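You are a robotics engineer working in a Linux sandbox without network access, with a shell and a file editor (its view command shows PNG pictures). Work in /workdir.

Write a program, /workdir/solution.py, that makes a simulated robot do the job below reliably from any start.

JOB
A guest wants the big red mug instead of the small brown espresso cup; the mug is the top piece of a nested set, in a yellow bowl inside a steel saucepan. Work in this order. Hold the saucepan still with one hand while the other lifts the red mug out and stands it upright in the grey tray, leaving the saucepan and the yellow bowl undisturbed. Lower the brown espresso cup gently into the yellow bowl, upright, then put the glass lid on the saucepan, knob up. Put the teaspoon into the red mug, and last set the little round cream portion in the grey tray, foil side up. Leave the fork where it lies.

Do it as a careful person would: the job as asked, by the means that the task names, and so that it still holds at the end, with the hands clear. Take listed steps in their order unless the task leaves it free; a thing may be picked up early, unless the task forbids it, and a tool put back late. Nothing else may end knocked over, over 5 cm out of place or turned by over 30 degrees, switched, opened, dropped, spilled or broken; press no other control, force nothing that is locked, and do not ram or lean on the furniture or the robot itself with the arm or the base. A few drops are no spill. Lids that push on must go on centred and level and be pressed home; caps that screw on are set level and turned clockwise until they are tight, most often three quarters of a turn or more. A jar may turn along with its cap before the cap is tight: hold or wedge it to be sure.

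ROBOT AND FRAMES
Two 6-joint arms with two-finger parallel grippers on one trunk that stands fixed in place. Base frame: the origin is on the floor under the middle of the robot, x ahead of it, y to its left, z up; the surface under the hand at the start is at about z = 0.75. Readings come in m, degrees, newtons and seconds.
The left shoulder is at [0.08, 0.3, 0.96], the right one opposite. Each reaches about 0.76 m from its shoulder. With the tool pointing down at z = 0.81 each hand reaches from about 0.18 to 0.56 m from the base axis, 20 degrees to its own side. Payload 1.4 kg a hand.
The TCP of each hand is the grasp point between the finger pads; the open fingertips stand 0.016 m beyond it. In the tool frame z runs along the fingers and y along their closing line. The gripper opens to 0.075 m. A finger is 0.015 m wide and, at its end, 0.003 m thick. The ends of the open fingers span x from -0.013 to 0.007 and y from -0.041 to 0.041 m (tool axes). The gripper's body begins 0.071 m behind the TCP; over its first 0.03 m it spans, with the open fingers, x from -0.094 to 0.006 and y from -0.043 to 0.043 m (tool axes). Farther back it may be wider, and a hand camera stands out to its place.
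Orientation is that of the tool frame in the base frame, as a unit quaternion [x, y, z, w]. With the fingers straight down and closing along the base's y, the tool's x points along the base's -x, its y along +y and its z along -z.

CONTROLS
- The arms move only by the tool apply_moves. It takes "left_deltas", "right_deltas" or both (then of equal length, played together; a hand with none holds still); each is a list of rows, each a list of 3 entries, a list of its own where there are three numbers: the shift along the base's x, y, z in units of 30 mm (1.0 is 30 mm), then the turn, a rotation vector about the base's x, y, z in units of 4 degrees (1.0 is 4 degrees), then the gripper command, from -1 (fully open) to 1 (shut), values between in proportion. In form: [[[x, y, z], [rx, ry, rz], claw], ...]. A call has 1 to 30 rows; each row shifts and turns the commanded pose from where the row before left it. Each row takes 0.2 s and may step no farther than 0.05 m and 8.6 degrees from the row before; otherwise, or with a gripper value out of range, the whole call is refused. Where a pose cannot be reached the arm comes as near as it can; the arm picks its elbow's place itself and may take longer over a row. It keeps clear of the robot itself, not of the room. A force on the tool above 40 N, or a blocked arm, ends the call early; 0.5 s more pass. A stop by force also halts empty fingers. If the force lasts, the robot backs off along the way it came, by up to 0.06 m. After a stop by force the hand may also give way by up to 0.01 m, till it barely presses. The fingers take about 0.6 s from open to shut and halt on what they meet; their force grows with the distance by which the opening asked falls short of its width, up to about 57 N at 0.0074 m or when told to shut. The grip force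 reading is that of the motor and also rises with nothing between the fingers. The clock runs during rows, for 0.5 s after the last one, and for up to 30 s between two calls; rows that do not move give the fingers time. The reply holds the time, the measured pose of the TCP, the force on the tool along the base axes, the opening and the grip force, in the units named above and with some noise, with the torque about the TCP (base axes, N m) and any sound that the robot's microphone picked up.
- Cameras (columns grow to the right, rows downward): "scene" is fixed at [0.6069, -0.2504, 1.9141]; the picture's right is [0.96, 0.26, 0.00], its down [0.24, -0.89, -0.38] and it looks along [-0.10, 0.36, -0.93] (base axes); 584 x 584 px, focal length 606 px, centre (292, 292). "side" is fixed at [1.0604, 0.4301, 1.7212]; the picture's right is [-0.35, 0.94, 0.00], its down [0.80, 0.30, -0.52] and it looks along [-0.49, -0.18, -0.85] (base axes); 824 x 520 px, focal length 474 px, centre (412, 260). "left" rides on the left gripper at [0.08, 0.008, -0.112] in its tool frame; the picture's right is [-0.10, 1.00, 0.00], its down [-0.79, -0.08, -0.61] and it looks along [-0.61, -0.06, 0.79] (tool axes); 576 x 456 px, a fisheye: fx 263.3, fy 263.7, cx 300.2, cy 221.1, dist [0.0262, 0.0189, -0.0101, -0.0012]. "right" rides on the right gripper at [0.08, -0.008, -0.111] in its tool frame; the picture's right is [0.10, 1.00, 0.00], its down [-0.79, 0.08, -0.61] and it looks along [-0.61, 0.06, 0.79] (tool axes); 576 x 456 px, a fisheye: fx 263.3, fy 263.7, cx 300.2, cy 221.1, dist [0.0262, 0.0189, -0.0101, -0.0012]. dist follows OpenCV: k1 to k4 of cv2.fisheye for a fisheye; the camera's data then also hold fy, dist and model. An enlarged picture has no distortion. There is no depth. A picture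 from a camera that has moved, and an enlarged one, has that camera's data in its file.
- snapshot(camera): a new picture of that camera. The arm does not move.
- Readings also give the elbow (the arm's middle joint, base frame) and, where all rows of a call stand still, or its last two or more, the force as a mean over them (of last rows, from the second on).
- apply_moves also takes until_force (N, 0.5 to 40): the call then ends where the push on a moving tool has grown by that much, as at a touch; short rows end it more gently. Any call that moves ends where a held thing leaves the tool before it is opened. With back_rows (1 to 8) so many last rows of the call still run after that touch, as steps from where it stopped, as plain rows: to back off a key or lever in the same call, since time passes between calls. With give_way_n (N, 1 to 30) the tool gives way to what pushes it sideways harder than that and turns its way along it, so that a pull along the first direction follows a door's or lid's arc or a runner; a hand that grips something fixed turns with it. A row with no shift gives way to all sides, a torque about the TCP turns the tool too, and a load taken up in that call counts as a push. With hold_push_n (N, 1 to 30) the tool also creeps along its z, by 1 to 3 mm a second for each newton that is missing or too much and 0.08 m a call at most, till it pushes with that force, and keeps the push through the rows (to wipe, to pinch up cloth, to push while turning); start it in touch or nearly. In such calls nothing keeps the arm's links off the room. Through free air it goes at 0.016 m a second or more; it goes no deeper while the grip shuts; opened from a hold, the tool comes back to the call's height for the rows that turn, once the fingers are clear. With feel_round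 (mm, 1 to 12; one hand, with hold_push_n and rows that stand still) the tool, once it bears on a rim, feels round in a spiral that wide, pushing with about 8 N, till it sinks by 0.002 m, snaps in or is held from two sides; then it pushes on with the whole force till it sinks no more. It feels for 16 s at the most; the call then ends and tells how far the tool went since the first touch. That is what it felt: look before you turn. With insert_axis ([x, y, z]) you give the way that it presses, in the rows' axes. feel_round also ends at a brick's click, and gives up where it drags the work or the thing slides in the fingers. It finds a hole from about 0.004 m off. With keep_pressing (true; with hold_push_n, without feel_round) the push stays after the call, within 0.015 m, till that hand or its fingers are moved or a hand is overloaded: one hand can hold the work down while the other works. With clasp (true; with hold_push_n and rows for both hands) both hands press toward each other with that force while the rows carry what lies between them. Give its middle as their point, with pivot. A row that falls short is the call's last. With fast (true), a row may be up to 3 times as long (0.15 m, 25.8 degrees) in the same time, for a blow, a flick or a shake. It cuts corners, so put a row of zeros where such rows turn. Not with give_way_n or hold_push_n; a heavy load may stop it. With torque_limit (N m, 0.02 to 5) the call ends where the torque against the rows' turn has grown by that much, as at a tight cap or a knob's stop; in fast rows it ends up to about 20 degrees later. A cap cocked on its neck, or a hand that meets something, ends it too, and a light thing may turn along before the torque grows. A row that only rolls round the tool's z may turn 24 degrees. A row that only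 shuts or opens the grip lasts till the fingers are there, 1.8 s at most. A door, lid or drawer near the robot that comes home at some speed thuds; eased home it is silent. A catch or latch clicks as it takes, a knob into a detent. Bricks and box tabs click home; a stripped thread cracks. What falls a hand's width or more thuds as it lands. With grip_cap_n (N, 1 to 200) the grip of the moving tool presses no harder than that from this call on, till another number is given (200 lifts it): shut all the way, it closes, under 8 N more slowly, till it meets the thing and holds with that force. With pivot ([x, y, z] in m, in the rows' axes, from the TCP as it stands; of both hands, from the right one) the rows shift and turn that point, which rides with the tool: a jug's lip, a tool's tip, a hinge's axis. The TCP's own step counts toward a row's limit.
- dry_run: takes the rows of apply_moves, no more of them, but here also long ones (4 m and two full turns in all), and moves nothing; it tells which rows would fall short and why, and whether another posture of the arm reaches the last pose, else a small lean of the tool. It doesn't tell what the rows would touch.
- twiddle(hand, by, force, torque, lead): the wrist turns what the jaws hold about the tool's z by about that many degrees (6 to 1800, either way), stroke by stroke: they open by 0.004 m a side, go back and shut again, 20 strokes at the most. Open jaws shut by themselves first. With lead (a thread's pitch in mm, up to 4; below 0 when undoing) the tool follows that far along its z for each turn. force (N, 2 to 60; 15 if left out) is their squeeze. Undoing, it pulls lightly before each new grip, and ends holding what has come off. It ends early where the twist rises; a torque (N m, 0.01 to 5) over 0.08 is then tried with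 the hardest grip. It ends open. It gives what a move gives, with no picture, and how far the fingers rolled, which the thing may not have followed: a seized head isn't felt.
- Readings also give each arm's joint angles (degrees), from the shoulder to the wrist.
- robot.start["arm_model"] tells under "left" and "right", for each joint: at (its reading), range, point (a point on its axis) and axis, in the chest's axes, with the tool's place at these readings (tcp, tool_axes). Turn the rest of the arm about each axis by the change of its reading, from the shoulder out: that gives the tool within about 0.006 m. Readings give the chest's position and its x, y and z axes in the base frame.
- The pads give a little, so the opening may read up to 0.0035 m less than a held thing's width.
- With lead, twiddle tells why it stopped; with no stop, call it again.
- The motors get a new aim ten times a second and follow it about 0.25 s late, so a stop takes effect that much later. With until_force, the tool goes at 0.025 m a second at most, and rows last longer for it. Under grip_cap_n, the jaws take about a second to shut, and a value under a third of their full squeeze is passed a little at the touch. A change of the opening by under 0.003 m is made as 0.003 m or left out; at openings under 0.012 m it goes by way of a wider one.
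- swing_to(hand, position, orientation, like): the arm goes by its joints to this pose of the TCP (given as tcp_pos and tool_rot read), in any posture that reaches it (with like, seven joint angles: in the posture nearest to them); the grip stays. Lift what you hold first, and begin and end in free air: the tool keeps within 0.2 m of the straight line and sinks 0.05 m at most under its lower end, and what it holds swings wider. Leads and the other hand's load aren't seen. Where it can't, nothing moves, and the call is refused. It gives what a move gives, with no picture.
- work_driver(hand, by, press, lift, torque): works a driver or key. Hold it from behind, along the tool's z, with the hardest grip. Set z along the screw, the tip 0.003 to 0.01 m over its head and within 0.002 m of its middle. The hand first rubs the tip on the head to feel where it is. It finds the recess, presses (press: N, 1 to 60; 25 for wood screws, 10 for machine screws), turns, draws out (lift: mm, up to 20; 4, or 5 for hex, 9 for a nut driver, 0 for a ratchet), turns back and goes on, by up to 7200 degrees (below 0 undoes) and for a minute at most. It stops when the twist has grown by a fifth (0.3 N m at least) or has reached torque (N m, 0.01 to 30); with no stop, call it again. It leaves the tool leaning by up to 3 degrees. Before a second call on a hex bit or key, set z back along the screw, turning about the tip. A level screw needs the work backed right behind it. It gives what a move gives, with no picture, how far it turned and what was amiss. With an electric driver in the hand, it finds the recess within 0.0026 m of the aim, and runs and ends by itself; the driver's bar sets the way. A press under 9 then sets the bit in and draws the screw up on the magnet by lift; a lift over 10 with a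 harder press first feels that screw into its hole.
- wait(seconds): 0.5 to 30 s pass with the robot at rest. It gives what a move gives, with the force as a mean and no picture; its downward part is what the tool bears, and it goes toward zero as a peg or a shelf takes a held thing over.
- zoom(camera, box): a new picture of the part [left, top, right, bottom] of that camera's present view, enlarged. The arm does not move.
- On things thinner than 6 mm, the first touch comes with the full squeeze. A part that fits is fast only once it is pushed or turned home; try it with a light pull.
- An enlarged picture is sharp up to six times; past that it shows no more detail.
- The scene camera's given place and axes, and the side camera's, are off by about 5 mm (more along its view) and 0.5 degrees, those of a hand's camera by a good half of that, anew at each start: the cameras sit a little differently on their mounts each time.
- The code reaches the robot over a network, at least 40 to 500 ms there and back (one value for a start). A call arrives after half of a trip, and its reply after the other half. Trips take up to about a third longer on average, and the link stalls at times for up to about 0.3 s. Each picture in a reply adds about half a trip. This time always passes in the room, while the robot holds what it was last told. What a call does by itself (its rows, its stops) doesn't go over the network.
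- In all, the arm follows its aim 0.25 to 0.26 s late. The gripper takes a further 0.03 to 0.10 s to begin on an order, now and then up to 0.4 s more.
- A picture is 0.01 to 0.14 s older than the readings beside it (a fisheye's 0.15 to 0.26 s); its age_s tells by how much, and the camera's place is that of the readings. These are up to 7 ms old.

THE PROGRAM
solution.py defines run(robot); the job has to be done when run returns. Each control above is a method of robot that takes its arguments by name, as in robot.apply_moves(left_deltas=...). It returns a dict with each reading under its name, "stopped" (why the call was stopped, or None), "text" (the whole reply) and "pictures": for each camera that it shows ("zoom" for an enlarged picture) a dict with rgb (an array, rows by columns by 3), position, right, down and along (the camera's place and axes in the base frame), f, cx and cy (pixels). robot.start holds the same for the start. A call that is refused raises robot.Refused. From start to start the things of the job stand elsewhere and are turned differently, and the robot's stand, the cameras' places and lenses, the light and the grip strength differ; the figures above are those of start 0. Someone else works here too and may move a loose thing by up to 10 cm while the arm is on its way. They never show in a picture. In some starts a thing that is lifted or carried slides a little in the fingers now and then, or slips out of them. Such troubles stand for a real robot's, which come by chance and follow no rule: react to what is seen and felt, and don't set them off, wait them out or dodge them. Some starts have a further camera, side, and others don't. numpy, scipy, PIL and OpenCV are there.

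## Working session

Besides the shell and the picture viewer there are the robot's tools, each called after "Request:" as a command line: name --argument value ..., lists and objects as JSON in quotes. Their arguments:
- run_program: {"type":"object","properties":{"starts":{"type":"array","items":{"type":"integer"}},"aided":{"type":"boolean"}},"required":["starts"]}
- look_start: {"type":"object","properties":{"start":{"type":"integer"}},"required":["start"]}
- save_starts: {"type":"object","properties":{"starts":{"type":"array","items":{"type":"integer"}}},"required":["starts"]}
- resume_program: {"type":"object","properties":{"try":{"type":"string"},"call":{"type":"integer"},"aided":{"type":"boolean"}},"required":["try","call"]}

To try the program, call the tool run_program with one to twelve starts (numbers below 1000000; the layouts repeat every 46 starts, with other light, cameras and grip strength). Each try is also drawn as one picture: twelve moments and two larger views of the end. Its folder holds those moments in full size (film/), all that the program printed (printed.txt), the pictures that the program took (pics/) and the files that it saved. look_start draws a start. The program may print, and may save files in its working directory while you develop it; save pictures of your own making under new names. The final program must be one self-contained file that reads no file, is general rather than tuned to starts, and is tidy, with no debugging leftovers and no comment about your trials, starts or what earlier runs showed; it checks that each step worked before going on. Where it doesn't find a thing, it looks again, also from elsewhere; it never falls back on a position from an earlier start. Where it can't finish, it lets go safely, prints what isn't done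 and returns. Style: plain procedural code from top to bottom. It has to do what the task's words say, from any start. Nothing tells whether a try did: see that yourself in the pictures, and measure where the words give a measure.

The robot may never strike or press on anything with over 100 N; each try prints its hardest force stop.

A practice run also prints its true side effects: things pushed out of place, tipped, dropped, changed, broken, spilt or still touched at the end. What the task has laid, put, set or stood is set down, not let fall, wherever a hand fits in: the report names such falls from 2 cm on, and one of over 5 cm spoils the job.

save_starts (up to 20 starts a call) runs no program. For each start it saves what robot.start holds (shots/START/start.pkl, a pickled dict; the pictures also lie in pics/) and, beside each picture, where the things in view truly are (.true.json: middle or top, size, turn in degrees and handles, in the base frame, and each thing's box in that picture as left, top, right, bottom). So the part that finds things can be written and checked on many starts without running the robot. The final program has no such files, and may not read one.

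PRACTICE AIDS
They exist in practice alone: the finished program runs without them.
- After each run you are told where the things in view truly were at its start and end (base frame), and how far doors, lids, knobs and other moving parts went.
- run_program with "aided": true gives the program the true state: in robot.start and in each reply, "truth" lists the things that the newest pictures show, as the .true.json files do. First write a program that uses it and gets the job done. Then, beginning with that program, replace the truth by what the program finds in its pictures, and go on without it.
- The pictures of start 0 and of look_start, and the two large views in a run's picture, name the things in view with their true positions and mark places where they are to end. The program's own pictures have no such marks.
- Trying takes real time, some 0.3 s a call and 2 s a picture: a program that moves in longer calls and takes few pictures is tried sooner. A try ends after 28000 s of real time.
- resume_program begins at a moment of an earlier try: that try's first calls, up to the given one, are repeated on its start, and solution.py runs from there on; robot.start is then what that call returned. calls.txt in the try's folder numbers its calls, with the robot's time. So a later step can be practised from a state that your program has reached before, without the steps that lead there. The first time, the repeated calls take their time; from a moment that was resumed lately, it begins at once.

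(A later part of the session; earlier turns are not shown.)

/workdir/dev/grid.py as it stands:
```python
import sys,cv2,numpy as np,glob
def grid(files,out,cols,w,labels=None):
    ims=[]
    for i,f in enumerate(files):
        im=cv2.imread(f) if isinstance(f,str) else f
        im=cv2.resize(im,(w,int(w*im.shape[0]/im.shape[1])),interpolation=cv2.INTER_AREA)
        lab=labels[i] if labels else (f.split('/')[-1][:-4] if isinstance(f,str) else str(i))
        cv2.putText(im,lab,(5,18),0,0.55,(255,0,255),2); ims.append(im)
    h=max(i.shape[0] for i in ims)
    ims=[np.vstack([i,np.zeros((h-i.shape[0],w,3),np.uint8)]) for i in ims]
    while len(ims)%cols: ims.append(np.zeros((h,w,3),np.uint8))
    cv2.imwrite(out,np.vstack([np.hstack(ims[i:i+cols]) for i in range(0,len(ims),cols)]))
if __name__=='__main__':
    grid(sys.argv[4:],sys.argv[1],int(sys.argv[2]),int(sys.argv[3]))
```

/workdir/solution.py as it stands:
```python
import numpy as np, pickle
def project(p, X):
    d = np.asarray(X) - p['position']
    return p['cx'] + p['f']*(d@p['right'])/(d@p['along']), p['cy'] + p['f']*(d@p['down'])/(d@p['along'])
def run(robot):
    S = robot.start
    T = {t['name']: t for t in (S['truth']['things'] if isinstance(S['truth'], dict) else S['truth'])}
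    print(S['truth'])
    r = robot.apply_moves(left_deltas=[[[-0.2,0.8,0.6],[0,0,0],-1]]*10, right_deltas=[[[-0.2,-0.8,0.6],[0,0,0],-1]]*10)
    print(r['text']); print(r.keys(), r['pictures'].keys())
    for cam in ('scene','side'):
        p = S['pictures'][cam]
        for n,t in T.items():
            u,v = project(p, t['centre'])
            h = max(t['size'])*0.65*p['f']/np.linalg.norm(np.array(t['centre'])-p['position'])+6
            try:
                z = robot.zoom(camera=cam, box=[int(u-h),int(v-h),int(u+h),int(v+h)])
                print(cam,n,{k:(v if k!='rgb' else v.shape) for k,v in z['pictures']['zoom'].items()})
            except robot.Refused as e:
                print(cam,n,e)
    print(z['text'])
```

View /workdir/dev/g1.png

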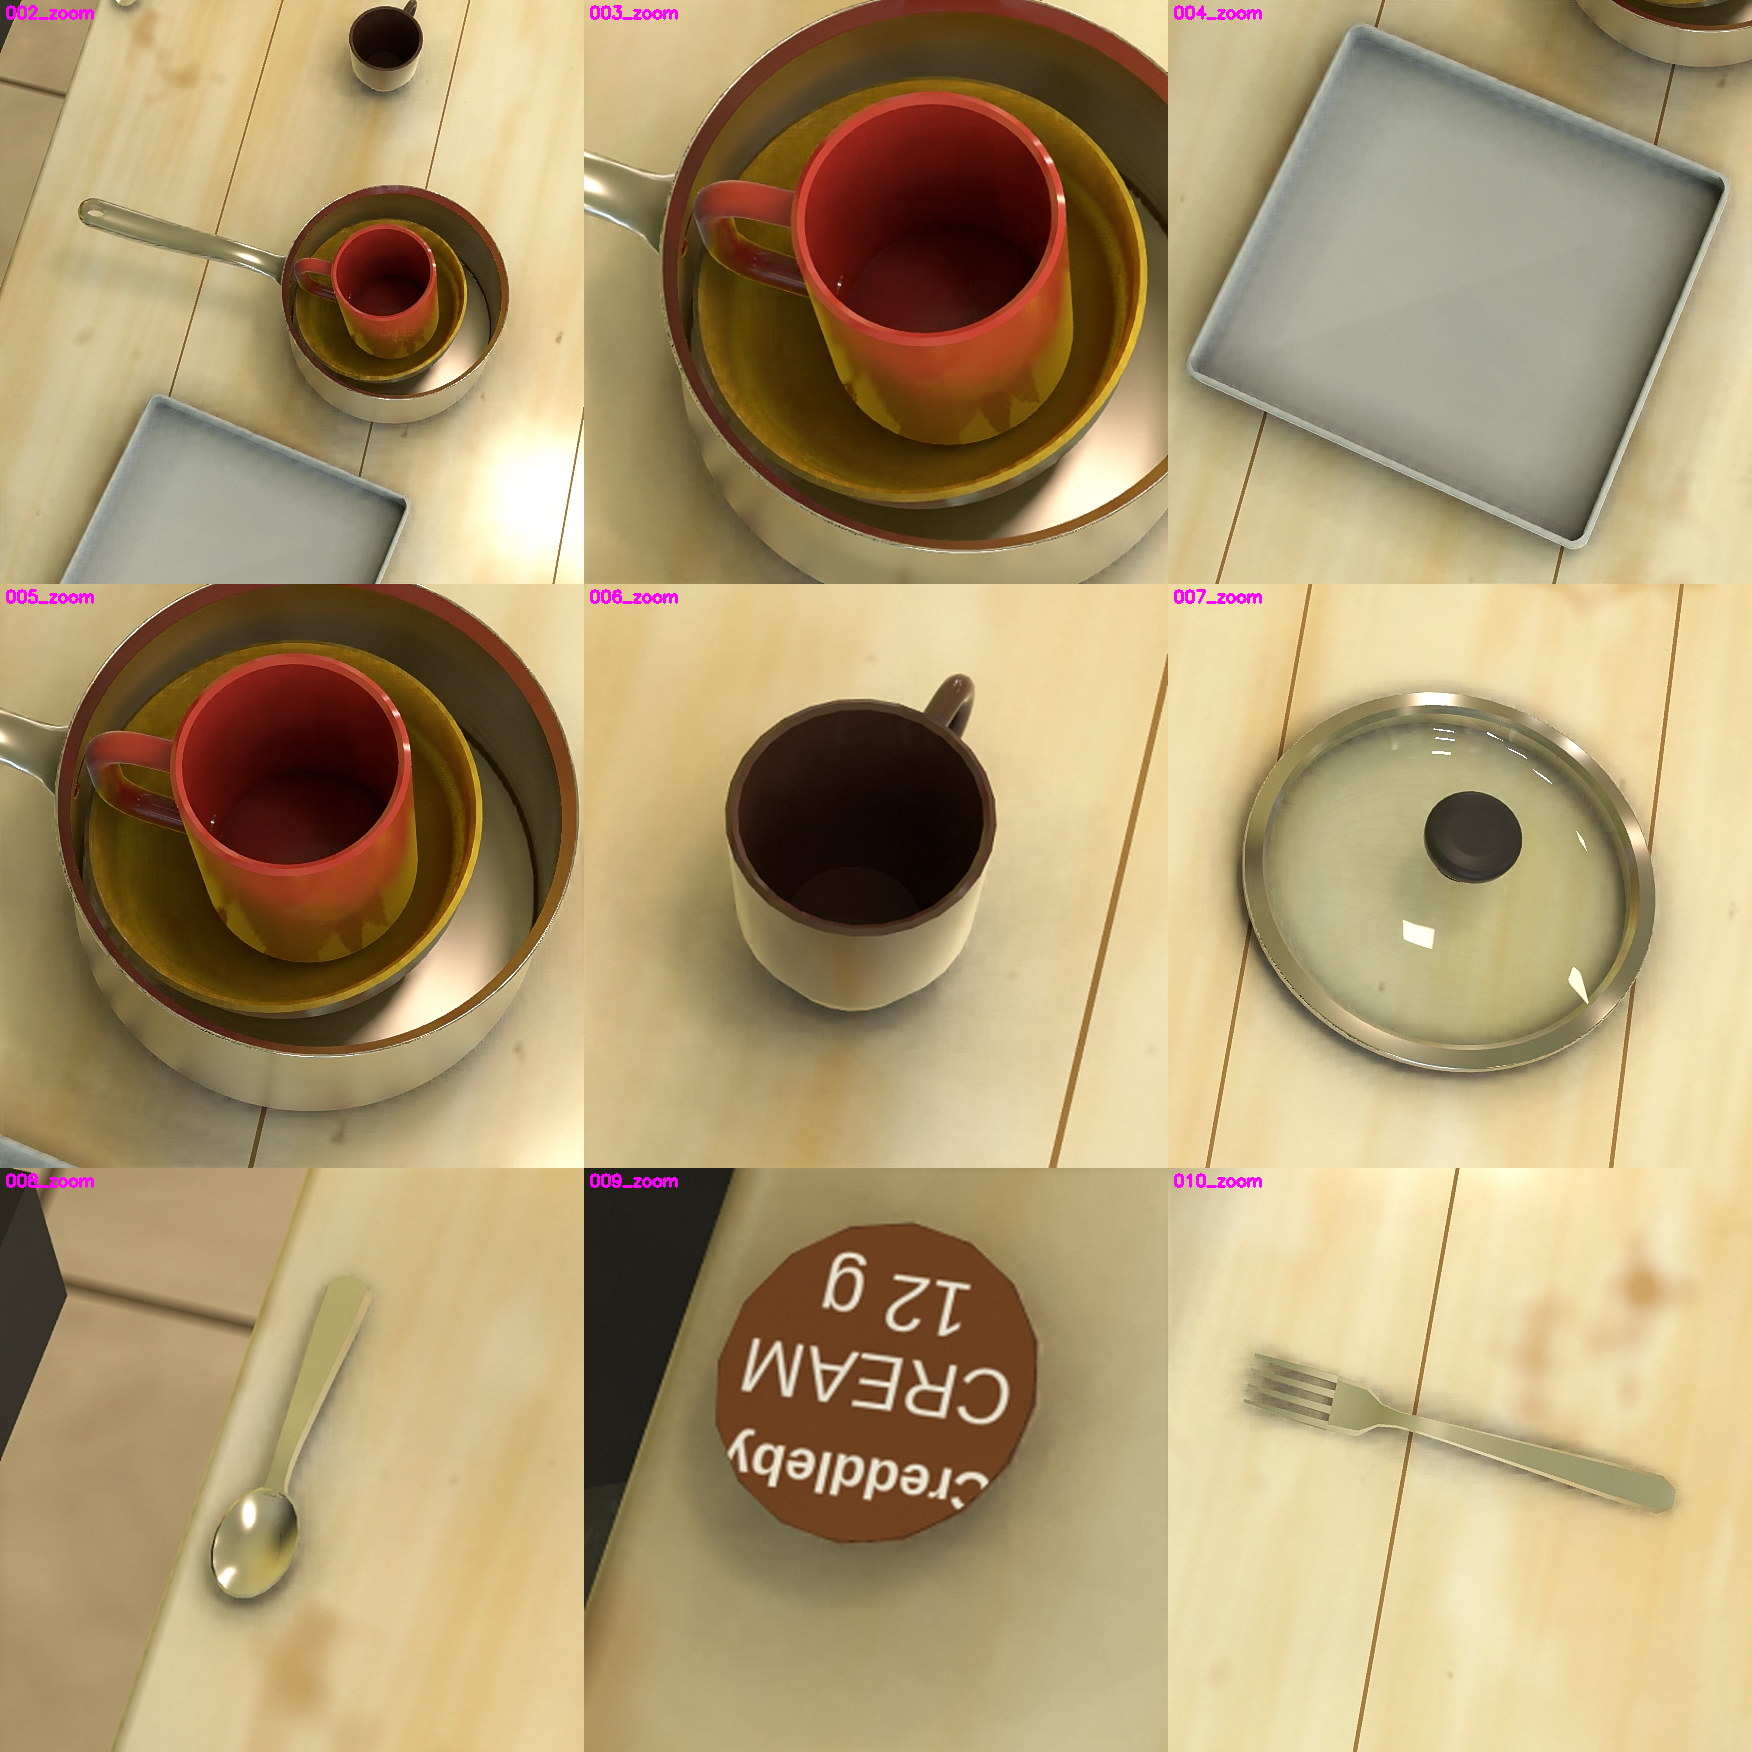

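View /workdir/dev/g2.png

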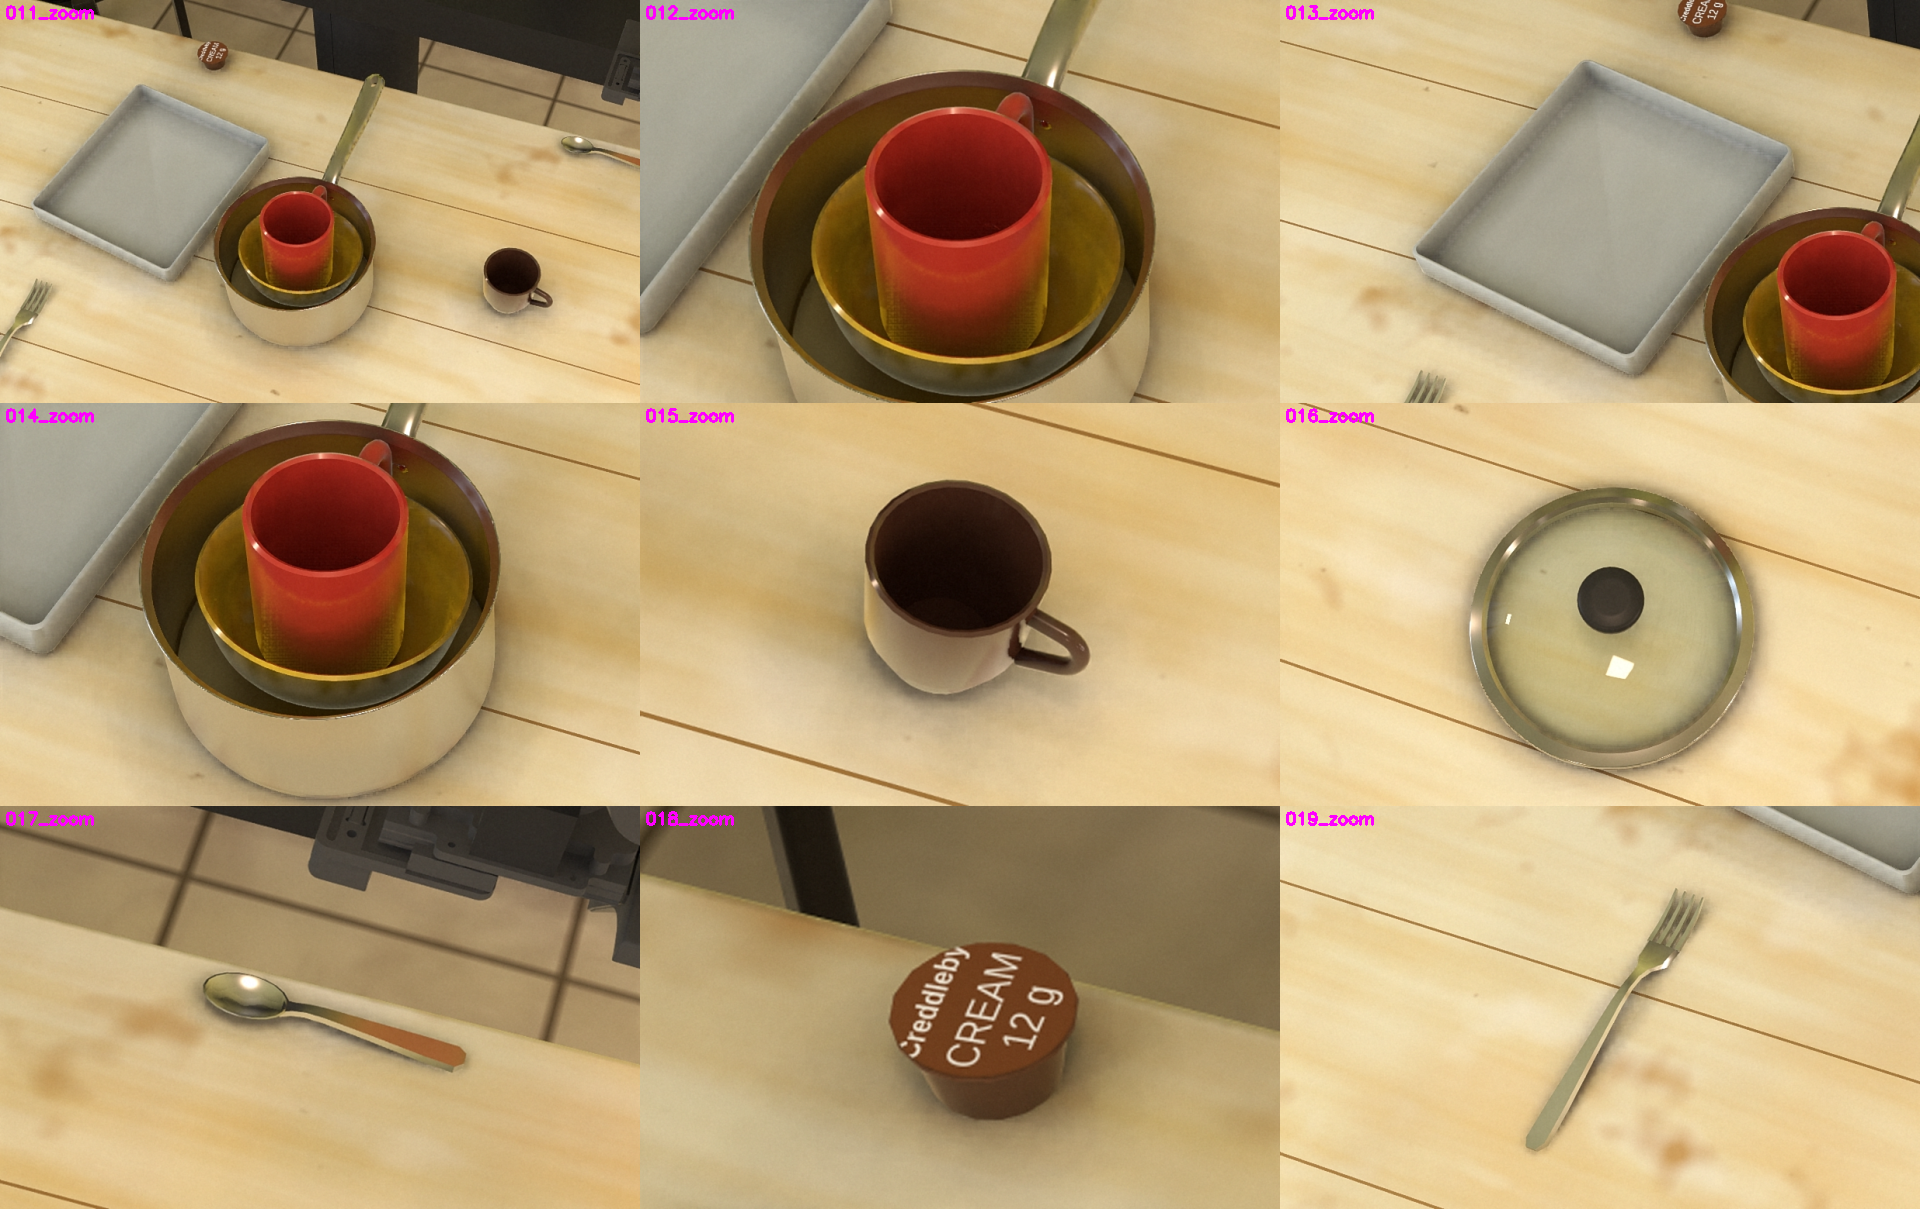

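```bash
cd /workdir; cat > dev/lib.py <<'E'
import numpy as np, json, pickle, cv2
from scipy.spatial.transform import Rotation as Rot
from scipy.optimize import least_squares
def camR(p): 
    M=np.array([p['right'],p['down'],p['along']],float).T
    u,s,vt=np.linalg.svd(M); return u@vt
def proj_c(p,Xc):
    Xc=np.atleast_2d(Xc)
    if p.get('model')=='fisheye':
        r=np.hypot(Xc[:,0],Xc[:,1])+1e-12; th=np.arctan2(r,Xc[:,2]); k=p['dist']
        td=th*(1+k[0]*th**2+k[1]*th**4+k[2]*th**6+k[3]*th**8)
        return np.c_[p['cx']+p['f']*td*Xc[:,0]/r,p['cy']+p['fy']*td*Xc[:,1]/r]
    return np.c_[p['cx']+p['f']*Xc[:,0]/Xc[:,2],p['cy']+p['f']*Xc[:,1]/Xc[:,2]]
def corners(t):
    s=np.array(t['size'])/2
    C=np.array([[a,b,c] for a in(-1,1) for b in(-1,1) for c in(-1,1)])*s
    return Rot.from_euler('z',t['yaw'],degrees=True).apply(C)+t['centre']
def boxpose(p,things,shape,prior=(0.02,8.)):
    R0=camR(p);P0=np.array(p['position'],float);h,w=shape[:2]
    th=[t for t in things if t['tilt']<2]
    def res(x,full=False):
        R=Rot.from_rotvec(x[3:]).as_matrix()@R0;P=P0+x[:3];out=[]
        for t in th:
            uv=proj_c(p,(corners(t)-P)@R);b=[uv[:,0].min(),uv[:,1].min(),uv[:,0].max(),uv[:,1].max()]
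            for i in range(4):
                v=t['box'][i]
                if v<=0 or v>=(w,h)[i%2]-1: continue
                out.append(b[i]-v)
        if full: return np.array(out)
        return np.r_[np.array(out)/0.7,x[:3]/prior[0],np.degrees(x[3:])/prior[1]]
    s=least_squares(res,np.zeros(6),loss='soft_l1',f_scale=1.5,x_scale=[.01]*6)
    cov=np.linalg.inv(s.jac.T@s.jac)
    return s.x,res(s.x,True),np.sqrt(np.diag(cov))
E
cat > dev/e1.py <<'E'
from lib import *
np.set_printoptions(precision=1,suppress=True,linewidth=200)
for cam in ('scene','left','right'):
  for s in range(0,12):
    S=pickle.load(open(f'../shots/{s}/start.pkl','rb'));p=S['pictures'][cam]
    th=json.load(open(f'../shots/{s}/pics/000_{cam}.true.json'))['things']
    x,r,sd=boxpose(p,th,p['rgb'].shape)
    extra=''
    if cam!='scene':
        tcp=np.array(S[cam+'_tcp_pos']);d=Rot.from_rotvec(x[3:]).apply(tcp-p['position'])+p['position']+x[:3]-tcp
        extra=d*1000
    print(cam,s,x[:3]*1000,np.degrees(x[3:]),'n',len(r),'rms %.2f'%np.sqrt((r**2).mean()),'sd',sd[:3]*1000,'tcp',extra)
E
cd dev; python3 e1.py
```

```text
scene 0 [-60.  -31.6  24.5] [ 0.8 -3.  -0.7] n 28 rms 10.88 sd [30.7 13.3  6. ] tcp 
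scene 1 [ 11.3 -37.7  35.3] [ 2.5  0.8 -0.1] n 28 rms 6.43 sd [12.4 14.6  7.4] tcp 
scene 2 [-46.3 -56.8  41.8] [ 2.9 -2.1  0.2] n 28 rms 10.80 sd [17.6 26.3  6.1] tcp 
scene 3 [-69.2  -0.6  27.7] [ 0.2 -3.6 -0.4] n 28 rms 9.08 sd [28.1 16.1  5.3] tcp 
scene 4 [  -6.5 -112.8   36.7] [ 5.9 -0.3 -1. ] n 28 rms 10.07 sd [13.4 12.5  2.9] tcp 
scene 5 [-37.1 -37.2  20.5] [ 1.4 -1.4 -0.1] n 28 rms 6.82 sd [17.9 16.8  3.7] tcp 
scene 6 [-11.7 -45.9  25.5] [ 1.9 -0.7 -0.5] n 28 rms 5.37 sd [11.6 12.2  3.1] tcp 
scene 7 [-12.7 -32.7  30.4] [ 1.5 -0.8 -0.2] n 28 rms 9.28 sd [15.2 16.8  6.1] tcp 
scene 8 [-24.8 -26.3  26.5] [ 1.8 -1.3 -0.5] n 28 rms 4.25 sd [15.7 12.1  4.7] tcp 
scene 9 [ -29.6 -173.5   83.8] [ 8.1 -1.7 -0.3] n 28 rms 11.01 sd [14.3 17.   6.9] tcp 
scene 10 [ 43.7 -35.8  54. ] [ 1.2  2.7 -0.1] n 28 rms 10.37 sd [34.8 18.1  5.4] tcp Traceback (most recent call last):
  File "/workdir/dev/e1.py", line 7, in <module>
    x,r,sd=boxpose(p,th,p['rgb'].shape)
           ~~~~~~~^^^^^^^^^^^^^^^^^^^^^
  File "/workdir/dev/lib.py", line 31, in boxpose
    s=least_squares(res,np.zeros(6),loss='soft_l1',f_scale=1.5,x_scale=[.01]*6)
    return func(*args, **kwargs)
    vector_fun = VectorFunction(
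        fun_wrapped,
    ...<6 lines>...
        workers=workers
    )
    self._update_fun()
    ~~~~~~~~~~~~~~~~^^
    self.f = self.fun_wrapped(xp_copy(self.x))
             ~~~~~~~~~~~~~~~~^^^^^^^^^^^^^^^^^
    return np.atleast_1d(self.fun(x))
                         ~~~~~~~~^^^
    return self.f(x, *self.args, **self.kwargs)
           ~~~~~~^^^^^^^^^^^^^^^^^^^^^^^^^^^^^^
  File "/workdir/dev/lib.py", line 26, in res
    v=t['box'][i]
      ~^^^^^^^
KeyError: 'box'
```

```bash
cd /workdir; cat > dev/kin.py <<'E'
import numpy as np
from scipy.spatial.transform import Rotation as Rot

JOINTS = [0, 1, 3, 4, 5, 6]
UP = np.array([0., 0., 1.])
ARM = {}


def unit(v):
    v = np.asarray(v, float)
    return v / np.linalg.norm(v, axis=-1, keepdims=True)


def turn(v):
    return Rot.from_rotvec(v).as_matrix()


def rotvec(R):
    return Rot.from_matrix(R).as_rotvec()


def load_arms(start):
    chest = np.array(start['chest position'])
    for hand in ('left', 'right'):
        m = start['arm_model'][hand]
        u, _, vt = np.linalg.svd(np.array(m['tool_axes']).T)
        ARM[hand] = dict(at=np.radians(m['at'])[JOINTS], limits=np.radians(m['range'])[JOINTS],
                         point=np.array(m['point'])[JOINTS] + chest, axis=unit(np.array(m['axis'])[JOINTS]),
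                         tcp=np.array(m['tcp']) + chest, R=u @ vt)


def forward(hand, q):
    """Batched forward kinematics: TCP, tool axes, joint points and joint axes."""
    a = ARM[hand]
    q = np.atleast_2d(q)
    R = np.tile(np.eye(3), (len(q), 1, 1))
    t = np.zeros((len(q), 3))
    points, axes = [], []
    for j in range(6):
        points.append(R @ a['point'][j] + t)
        axes.append(R @ a['axis'][j])
        R = R @ turn(np.outer(q[:, j] - a['at'][j], a['axis'][j]))
        t = points[-1] - R @ a['point'][j]
    return R @ a['tcp'] + t, R @ a['R'], np.stack(points, 1), np.stack(axes, 1)


def inverse(hand, P, R, iters=40):
    a = ARM[hand]
    P = np.atleast_2d(P)
    R = np.reshape(R, (-1, 3, 3))
    q = np.tile(a['at'], (len(P), 1))
    wrist = P - R @ np.array([.044, 0, .17]) - a['point'][0]
    bearing = np.arctan2(wrist[:, 1], wrist[:, 0])
    q[:, 0] = bearing * a['axis'][0][2]
    side = -np.einsum('nij,nj->ni', R.transpose(0, 2, 1), np.c_[np.sin(bearing), -np.cos(bearing), 0 * bearing])
    q[:, 5] = np.clip(np.arctan2(side[:, 0], side[:, 1]) * np.sign(a['axis'][5] @ a['R'][:, 2]), -2, 2)
    lo, hi = a['limits'].T.copy()
    lo[2] = np.radians(14)
    for _ in range(iters):
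        p, r, pts, ax = forward(hand, q)
        e = np.c_[P - p, .2 * rotvec(R @ r.transpose(0, 2, 1))]
        J = np.concatenate([np.cross(ax, p[:, None] - pts), .2 * ax], 2)
        dq = np.linalg.solve(J @ J.transpose(0, 2, 1) + 2e-4 * np.eye(6), (J @ e[..., None]))[..., 0]
        dq *= np.minimum(1, .4 / (np.abs(dq).max(1, keepdims=True) + 1e-9))
        q = np.clip(q + dq, lo, hi)
    return q, np.linalg.norm(e, axis=1)


def tool_axes(heading, pitch, roll=0.):
    """Fingers down, swung forward by pitch toward heading, then rolled about their own axis (degrees)."""
    return (Rot.from_euler('z', heading, degrees=True) * Rot.from_euler('y', 180 - pitch, degrees=True)
            * Rot.from_euler('z', roll, degrees=True)).as_matrix()
E
cat > dev/e2.py <<'E'
from kin import *
import pickle
np.set_printoptions(precision=3,suppress=True,linewidth=200)
S=pickle.load(open('../shots/0/start.pkl','rb'));load_arms(S)
print(tool_axes(0,0),tool_axes(0,30))
print(forward('left',np.radians([-25.9,23.8,68.2,87.7,90.2,-26.1]))[:2])
for z in (0.765,0.80,0.86,0.90,0.95,1.0,1.05):
    out=[]
    for ph in (-20,-10,0,10,20,30,40,50,60,65,70,75):
        r=np.arange(0.05,0.8,0.004);P=np.c_[0.06+r,0*r+0.3,0*r+z]
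        q,e=inverse('left',P,np.tile(tool_axes(0,ph),(len(r),1,1)))
        ok=r[e<0.001]
        out.append('%d:%.2f-%.3f'%(ph,ok.min(),ok.max()) if len(ok) else '%d:none'%ph)
    print(z,' '.join(out))
for h in ('left','right'):
  for roll in(-100,100): 
    q,e=inverse(h,[0.4,0.3 if h=='left' else -0.3,0.8],tool_axes(0,0,roll));print(h,roll,np.degrees(q),e)
E
cd dev; python3 e2.py
```

```text
[[-1.  0.  0.]
 [ 0.  1.  0.]
 [-0.  0. -1.]] [[-0.866  0.     0.5  ]
 [ 0.     1.     0.   ]
 [-0.5    0.    -0.866]]
(array([[0.353, 0.464, 1.013]]), array([[[-1.   ,  0.003,  0.003],
        [ 0.003,  1.   ,  0.006],
        [-0.003,  0.006, -1.   ]]]))
0.765 -20:0.05-0.402 -10:0.05-0.446 0:0.05-0.490 10:0.09-0.530 20:0.13-0.574 30:0.18-0.618 40:0.23-0.654 50:0.26-0.690 60:0.31-0.718 65:0.36-0.730 70:0.41-0.742 75:0.45-0.746
0.8 -20:0.05-0.394 -10:0.05-0.442 0:0.05-0.486 10:0.05-0.526 20:0.09-0.570 30:0.15-0.614 40:0.21-0.654 50:0.26-0.690 60:0.29-0.722 65:0.31-0.734 70:0.37-0.746 75:0.42-0.754
0.86 -20:0.05-0.362 -10:0.05-0.418 0:0.05-0.470 10:0.05-0.514 20:0.05-0.558 30:0.06-0.602 40:0.11-0.642 50:0.15-0.682 60:0.27-0.718 65:0.29-0.734 70:0.31-0.746 75:0.33-0.754
0.9 -20:0.05-0.330 -10:0.05-0.394 0:0.05-0.450 10:0.05-0.498 20:0.05-0.542 30:0.05-0.590 40:0.09-0.634 50:0.13-0.674 60:0.18-0.710 65:0.24-0.726 70:0.29-0.742 75:0.31-0.754
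0.95 -20:0.05-0.262 -10:0.05-0.346 0:0.05-0.414 10:0.05-0.474 20:0.05-0.522 30:0.05-0.570 40:0.08-0.614 50:0.10-0.658 60:0.15-0.698 65:0.18-0.718 70:0.20-0.734 75:0.21-0.746
1.0 -20:none -10:0.15-0.226 0:0.09-0.354 10:0.07-0.434 20:0.06-0.490 30:0.05-0.542 40:0.08-0.590 50:0.10-0.638 60:0.13-0.682 65:0.14-0.702 70:0.17-0.718 75:0.19-0.734
1.05 -20:none -10:none 0:none 10:0.15-0.358 20:0.10-0.446 30:0.07-0.506 40:0.08-0.558 50:0.10-0.610 60:0.13-0.658 65:0.14-0.678 70:0.15-0.698 75:0.15-0.718
left -100 [[ -7.412  26.358 115.68   37.968  89.995  92.587]] [0.]
left 100 [[  7.445  26.37  115.662  37.974  90.    -92.557]] [0.]
right -100 [[  7.407  26.369 115.666  37.967  89.997 -92.592]] [0.]
right 100 [[ -7.436  26.367 115.668  37.966  89.997  92.565]] [0.]
```

```bash
cd /workdir; cat > dev/mot0.py <<'E'

import pickle, time
NOW = {}
CLAW = {'left': -1., 'right': -1.}
LOG = []
def note(r, tag=''):
    NOW.update({k: v for k, v in r.items() if k != 'pictures'})
    LOG.append((tag, dict(NOW), r.get('pictures')))
    return r
def pose(h):
    return np.array(NOW[h + '_tcp_pos']), Rot.from_quat(NOW[h + '_tool_rot']).as_matrix()
def move(h, P, R, step=0.03, hold=0, tag='', **kw):
    p, r = pose(h)
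    d, w = np.array(P) - p, rotvec(R @ r.T)
    n = int(max(1, np.ceil(np.linalg.norm(d) / step), np.ceil(np.degrees(np.linalg.norm(w)) / 7)))
    rows = [[(d / n / .03).tolist(), (np.degrees(w) / n / 4).tolist(), CLAW[h]]] * n + [[[0,0,0],[0,0,0],CLAW[h]]] * hold
    for i in range(0, len(rows), 30):
        rep = note(ROBOT.apply_moves(**{h + '_deltas': rows[i:i + 30]}, **kw), 'move' + tag)
    p, r = pose(h)
    extra = [l for l in rep['text'].split('\n') if not l.startswith(('left_', 'right_', 'chest', 'time')) and 'allow a turn' not in l]
    print('%s %s t=%.1f n=%d err' % (tag, h, NOW['time'], n), np.round((p - P) * 1000, 1), np.round(np.degrees(rotvec(r @ R.T)), 1), 'F', NOW[h + '_ft_force'], 'w', NOW[h+'_gripper_width'], NOW[h+'_grasp_force'], rep['stopped'], extra)
    return rep
def grip(h, width, **kw):
    CLAW[h] = float(np.clip(1 - 2 * width / .075, -1, 1))
    rep = note(ROBOT.apply_moves(**{h + '_deltas': [[[0,0,0],[0,0,0],CLAW[h]]] * 3}, **kw), 'grip')
    print('grip', h, width, 't', NOW['time'], NOW[h + '_gripper_width'], NOW[h + '_grasp_force'], NOW[h + '_tcp_pos'])
def snap(c, tag=''):
    return note(ROBOT.snapshot(camera=c), tag)['pictures'][c]
def pinhole(p, X):
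    d = np.asarray(X) - p['position']
    return p['cx'] + p['f']*(d@p['right'])/(d@p['along']), p['cy'] + p['f']*(d@p['down'])/(d@p['along'])
def zoom_at(c, X, size, tag=''):
    p = ROBOT.start['pictures'][c]
    u, v = pinhole(p, X); h = size / 2 * p['f'] / np.linalg.norm(np.array(X) - p['position'])
    try:
        return note(ROBOT.zoom(camera=c, box=[int(u-h), int(v-h), int(u+h), int(v+h)]), tag)
    except ROBOT.Refused as e:
        print('zoom refused', e)
def bearing(h, X):
    d = np.array(X)[:2] - ARM[h]['point'][0][:2]
    return np.degrees(np.arctan2(d[1], d[0]))
def begin(robot):
    global ROBOT, T
    ROBOT = robot
    note(robot.start, 'start'); load_arms(robot.start)
    T = {t['name']: t for t in robot.start.get('truth', [])}
def finish():
    pickle.dump(LOG, open('log.pkl', 'wb'))
E
cat > dev/x1.py <<'E'
def run(robot):
    begin(robot)
    h='left'
    for i in range(3):
        note(robot.apply_moves(left_deltas=[[[0,0,0],[0,0,0],-1]])); print(NOW['left_tcp_pos'],NOW['left_ft_force'])
    P=np.array([0.45,0.3,0.95]);R=tool_axes(0,20)
    for i in range(4): move(h,P,R,tag='a')
    for i in range(3):
        note(robot.apply_moves(left_deltas=[[[0,0,0],[0,0,0],-1]])); print(NOW['left_tcp_pos'],NOW['left_ft_force'])
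    for ax in range(3):
      for sg in (1,-1):
        out=[]
        for i in range(6):
            d=[0,0,0];d[ax]=sg*2/30
            note(robot.apply_moves(left_deltas=[[d,[0,0,0],-1]])); out.append((round((NOW['left_tcp_pos'][ax]-P[ax])*1000,1),NOW['left_ft_force'][ax]))
        print(ax,sg,out)
    cup=np.array(T['espresso cup']['centre'])
    R=tool_axes(bearing(h,cup),10)
    move(h,cup+[0,0,0.03]-R[:,2]*0.09,R,tag='cup');snap(h,'cup')
    print(note(robot.zoom(camera=h,box=[200,120,400,320]),'hz')['text'])
    lid=np.array(T['saucepan lid']['handles'][0])
    R=tool_axes(bearing(h,lid),55)
    move(h,lid-R[:,2]*0.12+[0,0,0.06],R,tag='lid');snap(h,'lid')
    R=tool_axes(bearing(h,lid),62)
    for i in range(2): move(h,lid-R[:,2]*0.05+[0,0,0.01],R,tag='lid')
    snap(h,'lid2')
    print(note(robot.zoom(camera=h,box=[240,150,360,270]),'hz')['text'])
    for c in('scene','side'): zoom_at(c,pose(h)[0]-R[:,2]*0.07,0.3,'gr')
    h='right'
    mug=np.array([0.54,0.13,0.87])
    R=tool_axes(bearing(h,mug),45)
    move(h,[0.4,-0.2,0.97],R,tag='up')
    move(h,mug-R[:,2]*0.07+[0,0,0.04],R,tag='mug');snap(h,'mug')
    for c in('scene','side'): zoom_at(c,pose(h)[0]-R[:,2]*0.07,0.3,'gr')
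    for w in(0.04,0.02,0): grip(h,w);snap(h,'w')
    finish()
E
cat dev/kin.py dev/mot0.py dev/x1.py > solution.py
```

```text
(no output)
```

Request:
run_program --starts '[0]' --aided true

```text
start 0: the program ran to its end; ended at 52 s after 68 calls; force stops 0; side effects: none; picture: runs/005_start0/film.png
truly, at the start (base frame, m): saucepan middle [0.467, 0.13, 0.799], turned 180.0 degrees; red mug middle [0.526, 0.13, 0.823], turned -180.0 degrees; spoon tray middle [0.478, -0.097, 0.764], turned -98.0 degrees; yellow bowl middle [0.544, 0.13, 0.785], turned -180.0 degrees; espresso cup middle [0.487, 0.373, 0.78], turned 75.0 degrees; saucepan lid middle [0.793, 0.309, 0.779], turned 56.0 degrees; teaspoon middle [0.237, 0.425, 0.755], turned -89.0 degrees; cream portion middle [0.263, -0.12, 0.759], turned -172.0 degrees; fork middle [0.75, -0.15, 0.756], turned -180.0 degrees
truly, at the end (base frame, m): saucepan middle [0.467, 0.13, 0.799], turned 180.0 degrees; red mug middle [0.526, 0.13, 0.823], turned -180.0 degrees; spoon tray middle [0.478, -0.097, 0.764], turned -98.0 degrees; yellow bowl middle [0.544, 0.13, 0.785], turned -180.0 degrees; espresso cup middle [0.487, 0.373, 0.78], turned 75.0 degrees; saucepan lid middle [0.793, 0.309, 0.779], turned 56.0 degrees; teaspoon middle [0.237, 0.425, 0.755], turned -89.0 degrees; cream portion middle [0.263, -0.12, 0.759], turned -172.0 degrees; fork middle [0.75, -0.15, 0.756], turned -180.0 degrees
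[0.3972, 0.2993, 0.8852] [1.2, 0.2, -0.4]
[0.3972, 0.2993, 0.8852] [0.4, -1.2, 0.5]
[0.3972, 0.2993, 0.8852] [0.3, -0.4, -1.0]
a left t=3.9 n=3 err [-3.5 -0.4 -5.9] [ 0.1  1.2 -0.1] F [5.5, 0.2, 0.1] w 0.075 0.0 None []
a left t=4.6 n=1 err [-0.9 -0.3 -1. ] [ 0.1  0.1 -0.1] F [3.9, 0.6, 0.0] w 0.075 0.2 None []
a left t=5.4 n=1 err [ 1.5 -0.1  1.6] [ 0.1 -0.4 -0.1] F [-4.9, -0.3, -2.6] w 0.075 0.1 None []
a left t=6.1 n=1 err [1.5 0.7 1.7] [ 0.1 -0.4  0.2] F [-0.2, -0.1, -0.7] w 0.075 0.1 None []
[0.4515, 0.3008, 0.9518] [0.7, -0.4, -0.6]
[0.4516, 0.3008, 0.9518] [0.3, 0.1, 0.1]
[0.4516, 0.3008, 0.9518] [1.4, -0.2, -0.8]
0 1 [(np.float64(2.7), -2.1), (np.float64(5.0), -4.0), (np.float64(7.6), -6.3), (np.float64(9.0), -4.2), (np.float64(10.9), -3.9), (np.float64(13.3), -4.8)]
0 -1 [(np.float64(13.3), 2.1), (np.float64(11.5), 3.0), (np.float64(10.5), 7.9), (np.float64(7.2), 4.9), (np.float64(5.3), -0.2), (np.float64(3.4), 4.2)]
1 1 [(np.float64(1.8), -0.7), (np.float64(3.5), -0.3), (np.float64(5.6), -0.9), (np.float64(7.9), -0.1), (np.float64(9.4), -1.3), (np.float64(12.4), -0.8)]
1 -1 [(np.float64(11.0), 0.5), (np.float64(10.6), -0.7), (np.float64(9.1), 0.5), (np.float64(6.9), 1.5), (np.float64(3.6), 1.2), (np.float64(1.5), -0.3)]
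2 1 [(np.float64(2.1), -1.2), (np.float64(2.0), -2.3), (np.float64(3.5), -1.5), (np.float64(6.7), -3.5), (np.float64(8.3), -2.0), (np.float64(10.5), -2.1)]
2 -1 [(np.float64(10.3), 1.8), (np.float64(10.5), 0.7), (np.float64(10.7), 2.1), (np.float64(7.3), 2.5), (np.float64(5.9), 0.4), (np.float64(4.4), 2.1)]
cup left t=37.4 n=4 err [ 0.  -3.3  2.6] [ 0.  -0.7 -0.1] F [-8.1, -1.4, -1.5] w 0.075 0.1 None []
2.62 times; it has an f, cx and cy of its own
lid left t=39.8 n=8 err [-6.3  3.3  2.1] [-0.3  0.7  0.7] F [-12.4, 1.1, -1.4] w 0.075 0.0 None []
lid left t=41.2 n=4 err [ 2.1  0.  -0.8] [-0.1 -0.1  0.1] F [-15.3, -0.9, 3.0] w 0.075 0.1 None []
lid left t=42.0 n=1 err [ 3.2 -0.5  0.7] [ 0.2 -0.4 -0.2] F [-3.4, 1.3, 0.0] w 0.075 0.0 None []
4.62 times; it has an f, cx and cy of its own
up right t=44.7 n=9 err [ 1.  -2.1 -0.5] [-0.3  0.5 -0.4] F [4.9, -2.0, 1.9] w 0.075 0.0 None []
mug right t=47.5 n=11 err [-1.8  2.2  7.1] [ 0.6 -0.8  0.7] F [-9.0, -7.4, -3.0] w 0.075 0.1 None []
grip right 0.04 t 49.1 0.0399 0.0 [0.5023, 0.1, 0.9662]
grip right 0.02 t 50.5 0.0201 0.1 [0.5024, 0.0997, 0.9661]
grip right 0 t 52.0 0.0 43.8 [0.5024, 0.0997, 0.9661]
```

```bash
cd /workdir; ls runs/005_start0 runs/005_start0/pics | grep -v json | tr '\n' ' '; f=($(ls runs/005_start0/pics/*.png | grep -v /000_)); python3 dev/grid.py dev/g1.png 3 640 ${f[@]:0:12}
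```

```text
runs/005_start0: calls.txt film film.png log.pkl pics printed.txt solution.py  runs/005_start0/pics: 000_left.png 000_right.png 000_scene.png 000_side.png 055_left.png 056_zoom.png 058_left.png 061_left.png 062_zoom.png 063_zoom.png 064_zoom.png 068_right.png 069_zoom.png 070_zoom.png 072_right.png 075_right.png 077_right.png 
```

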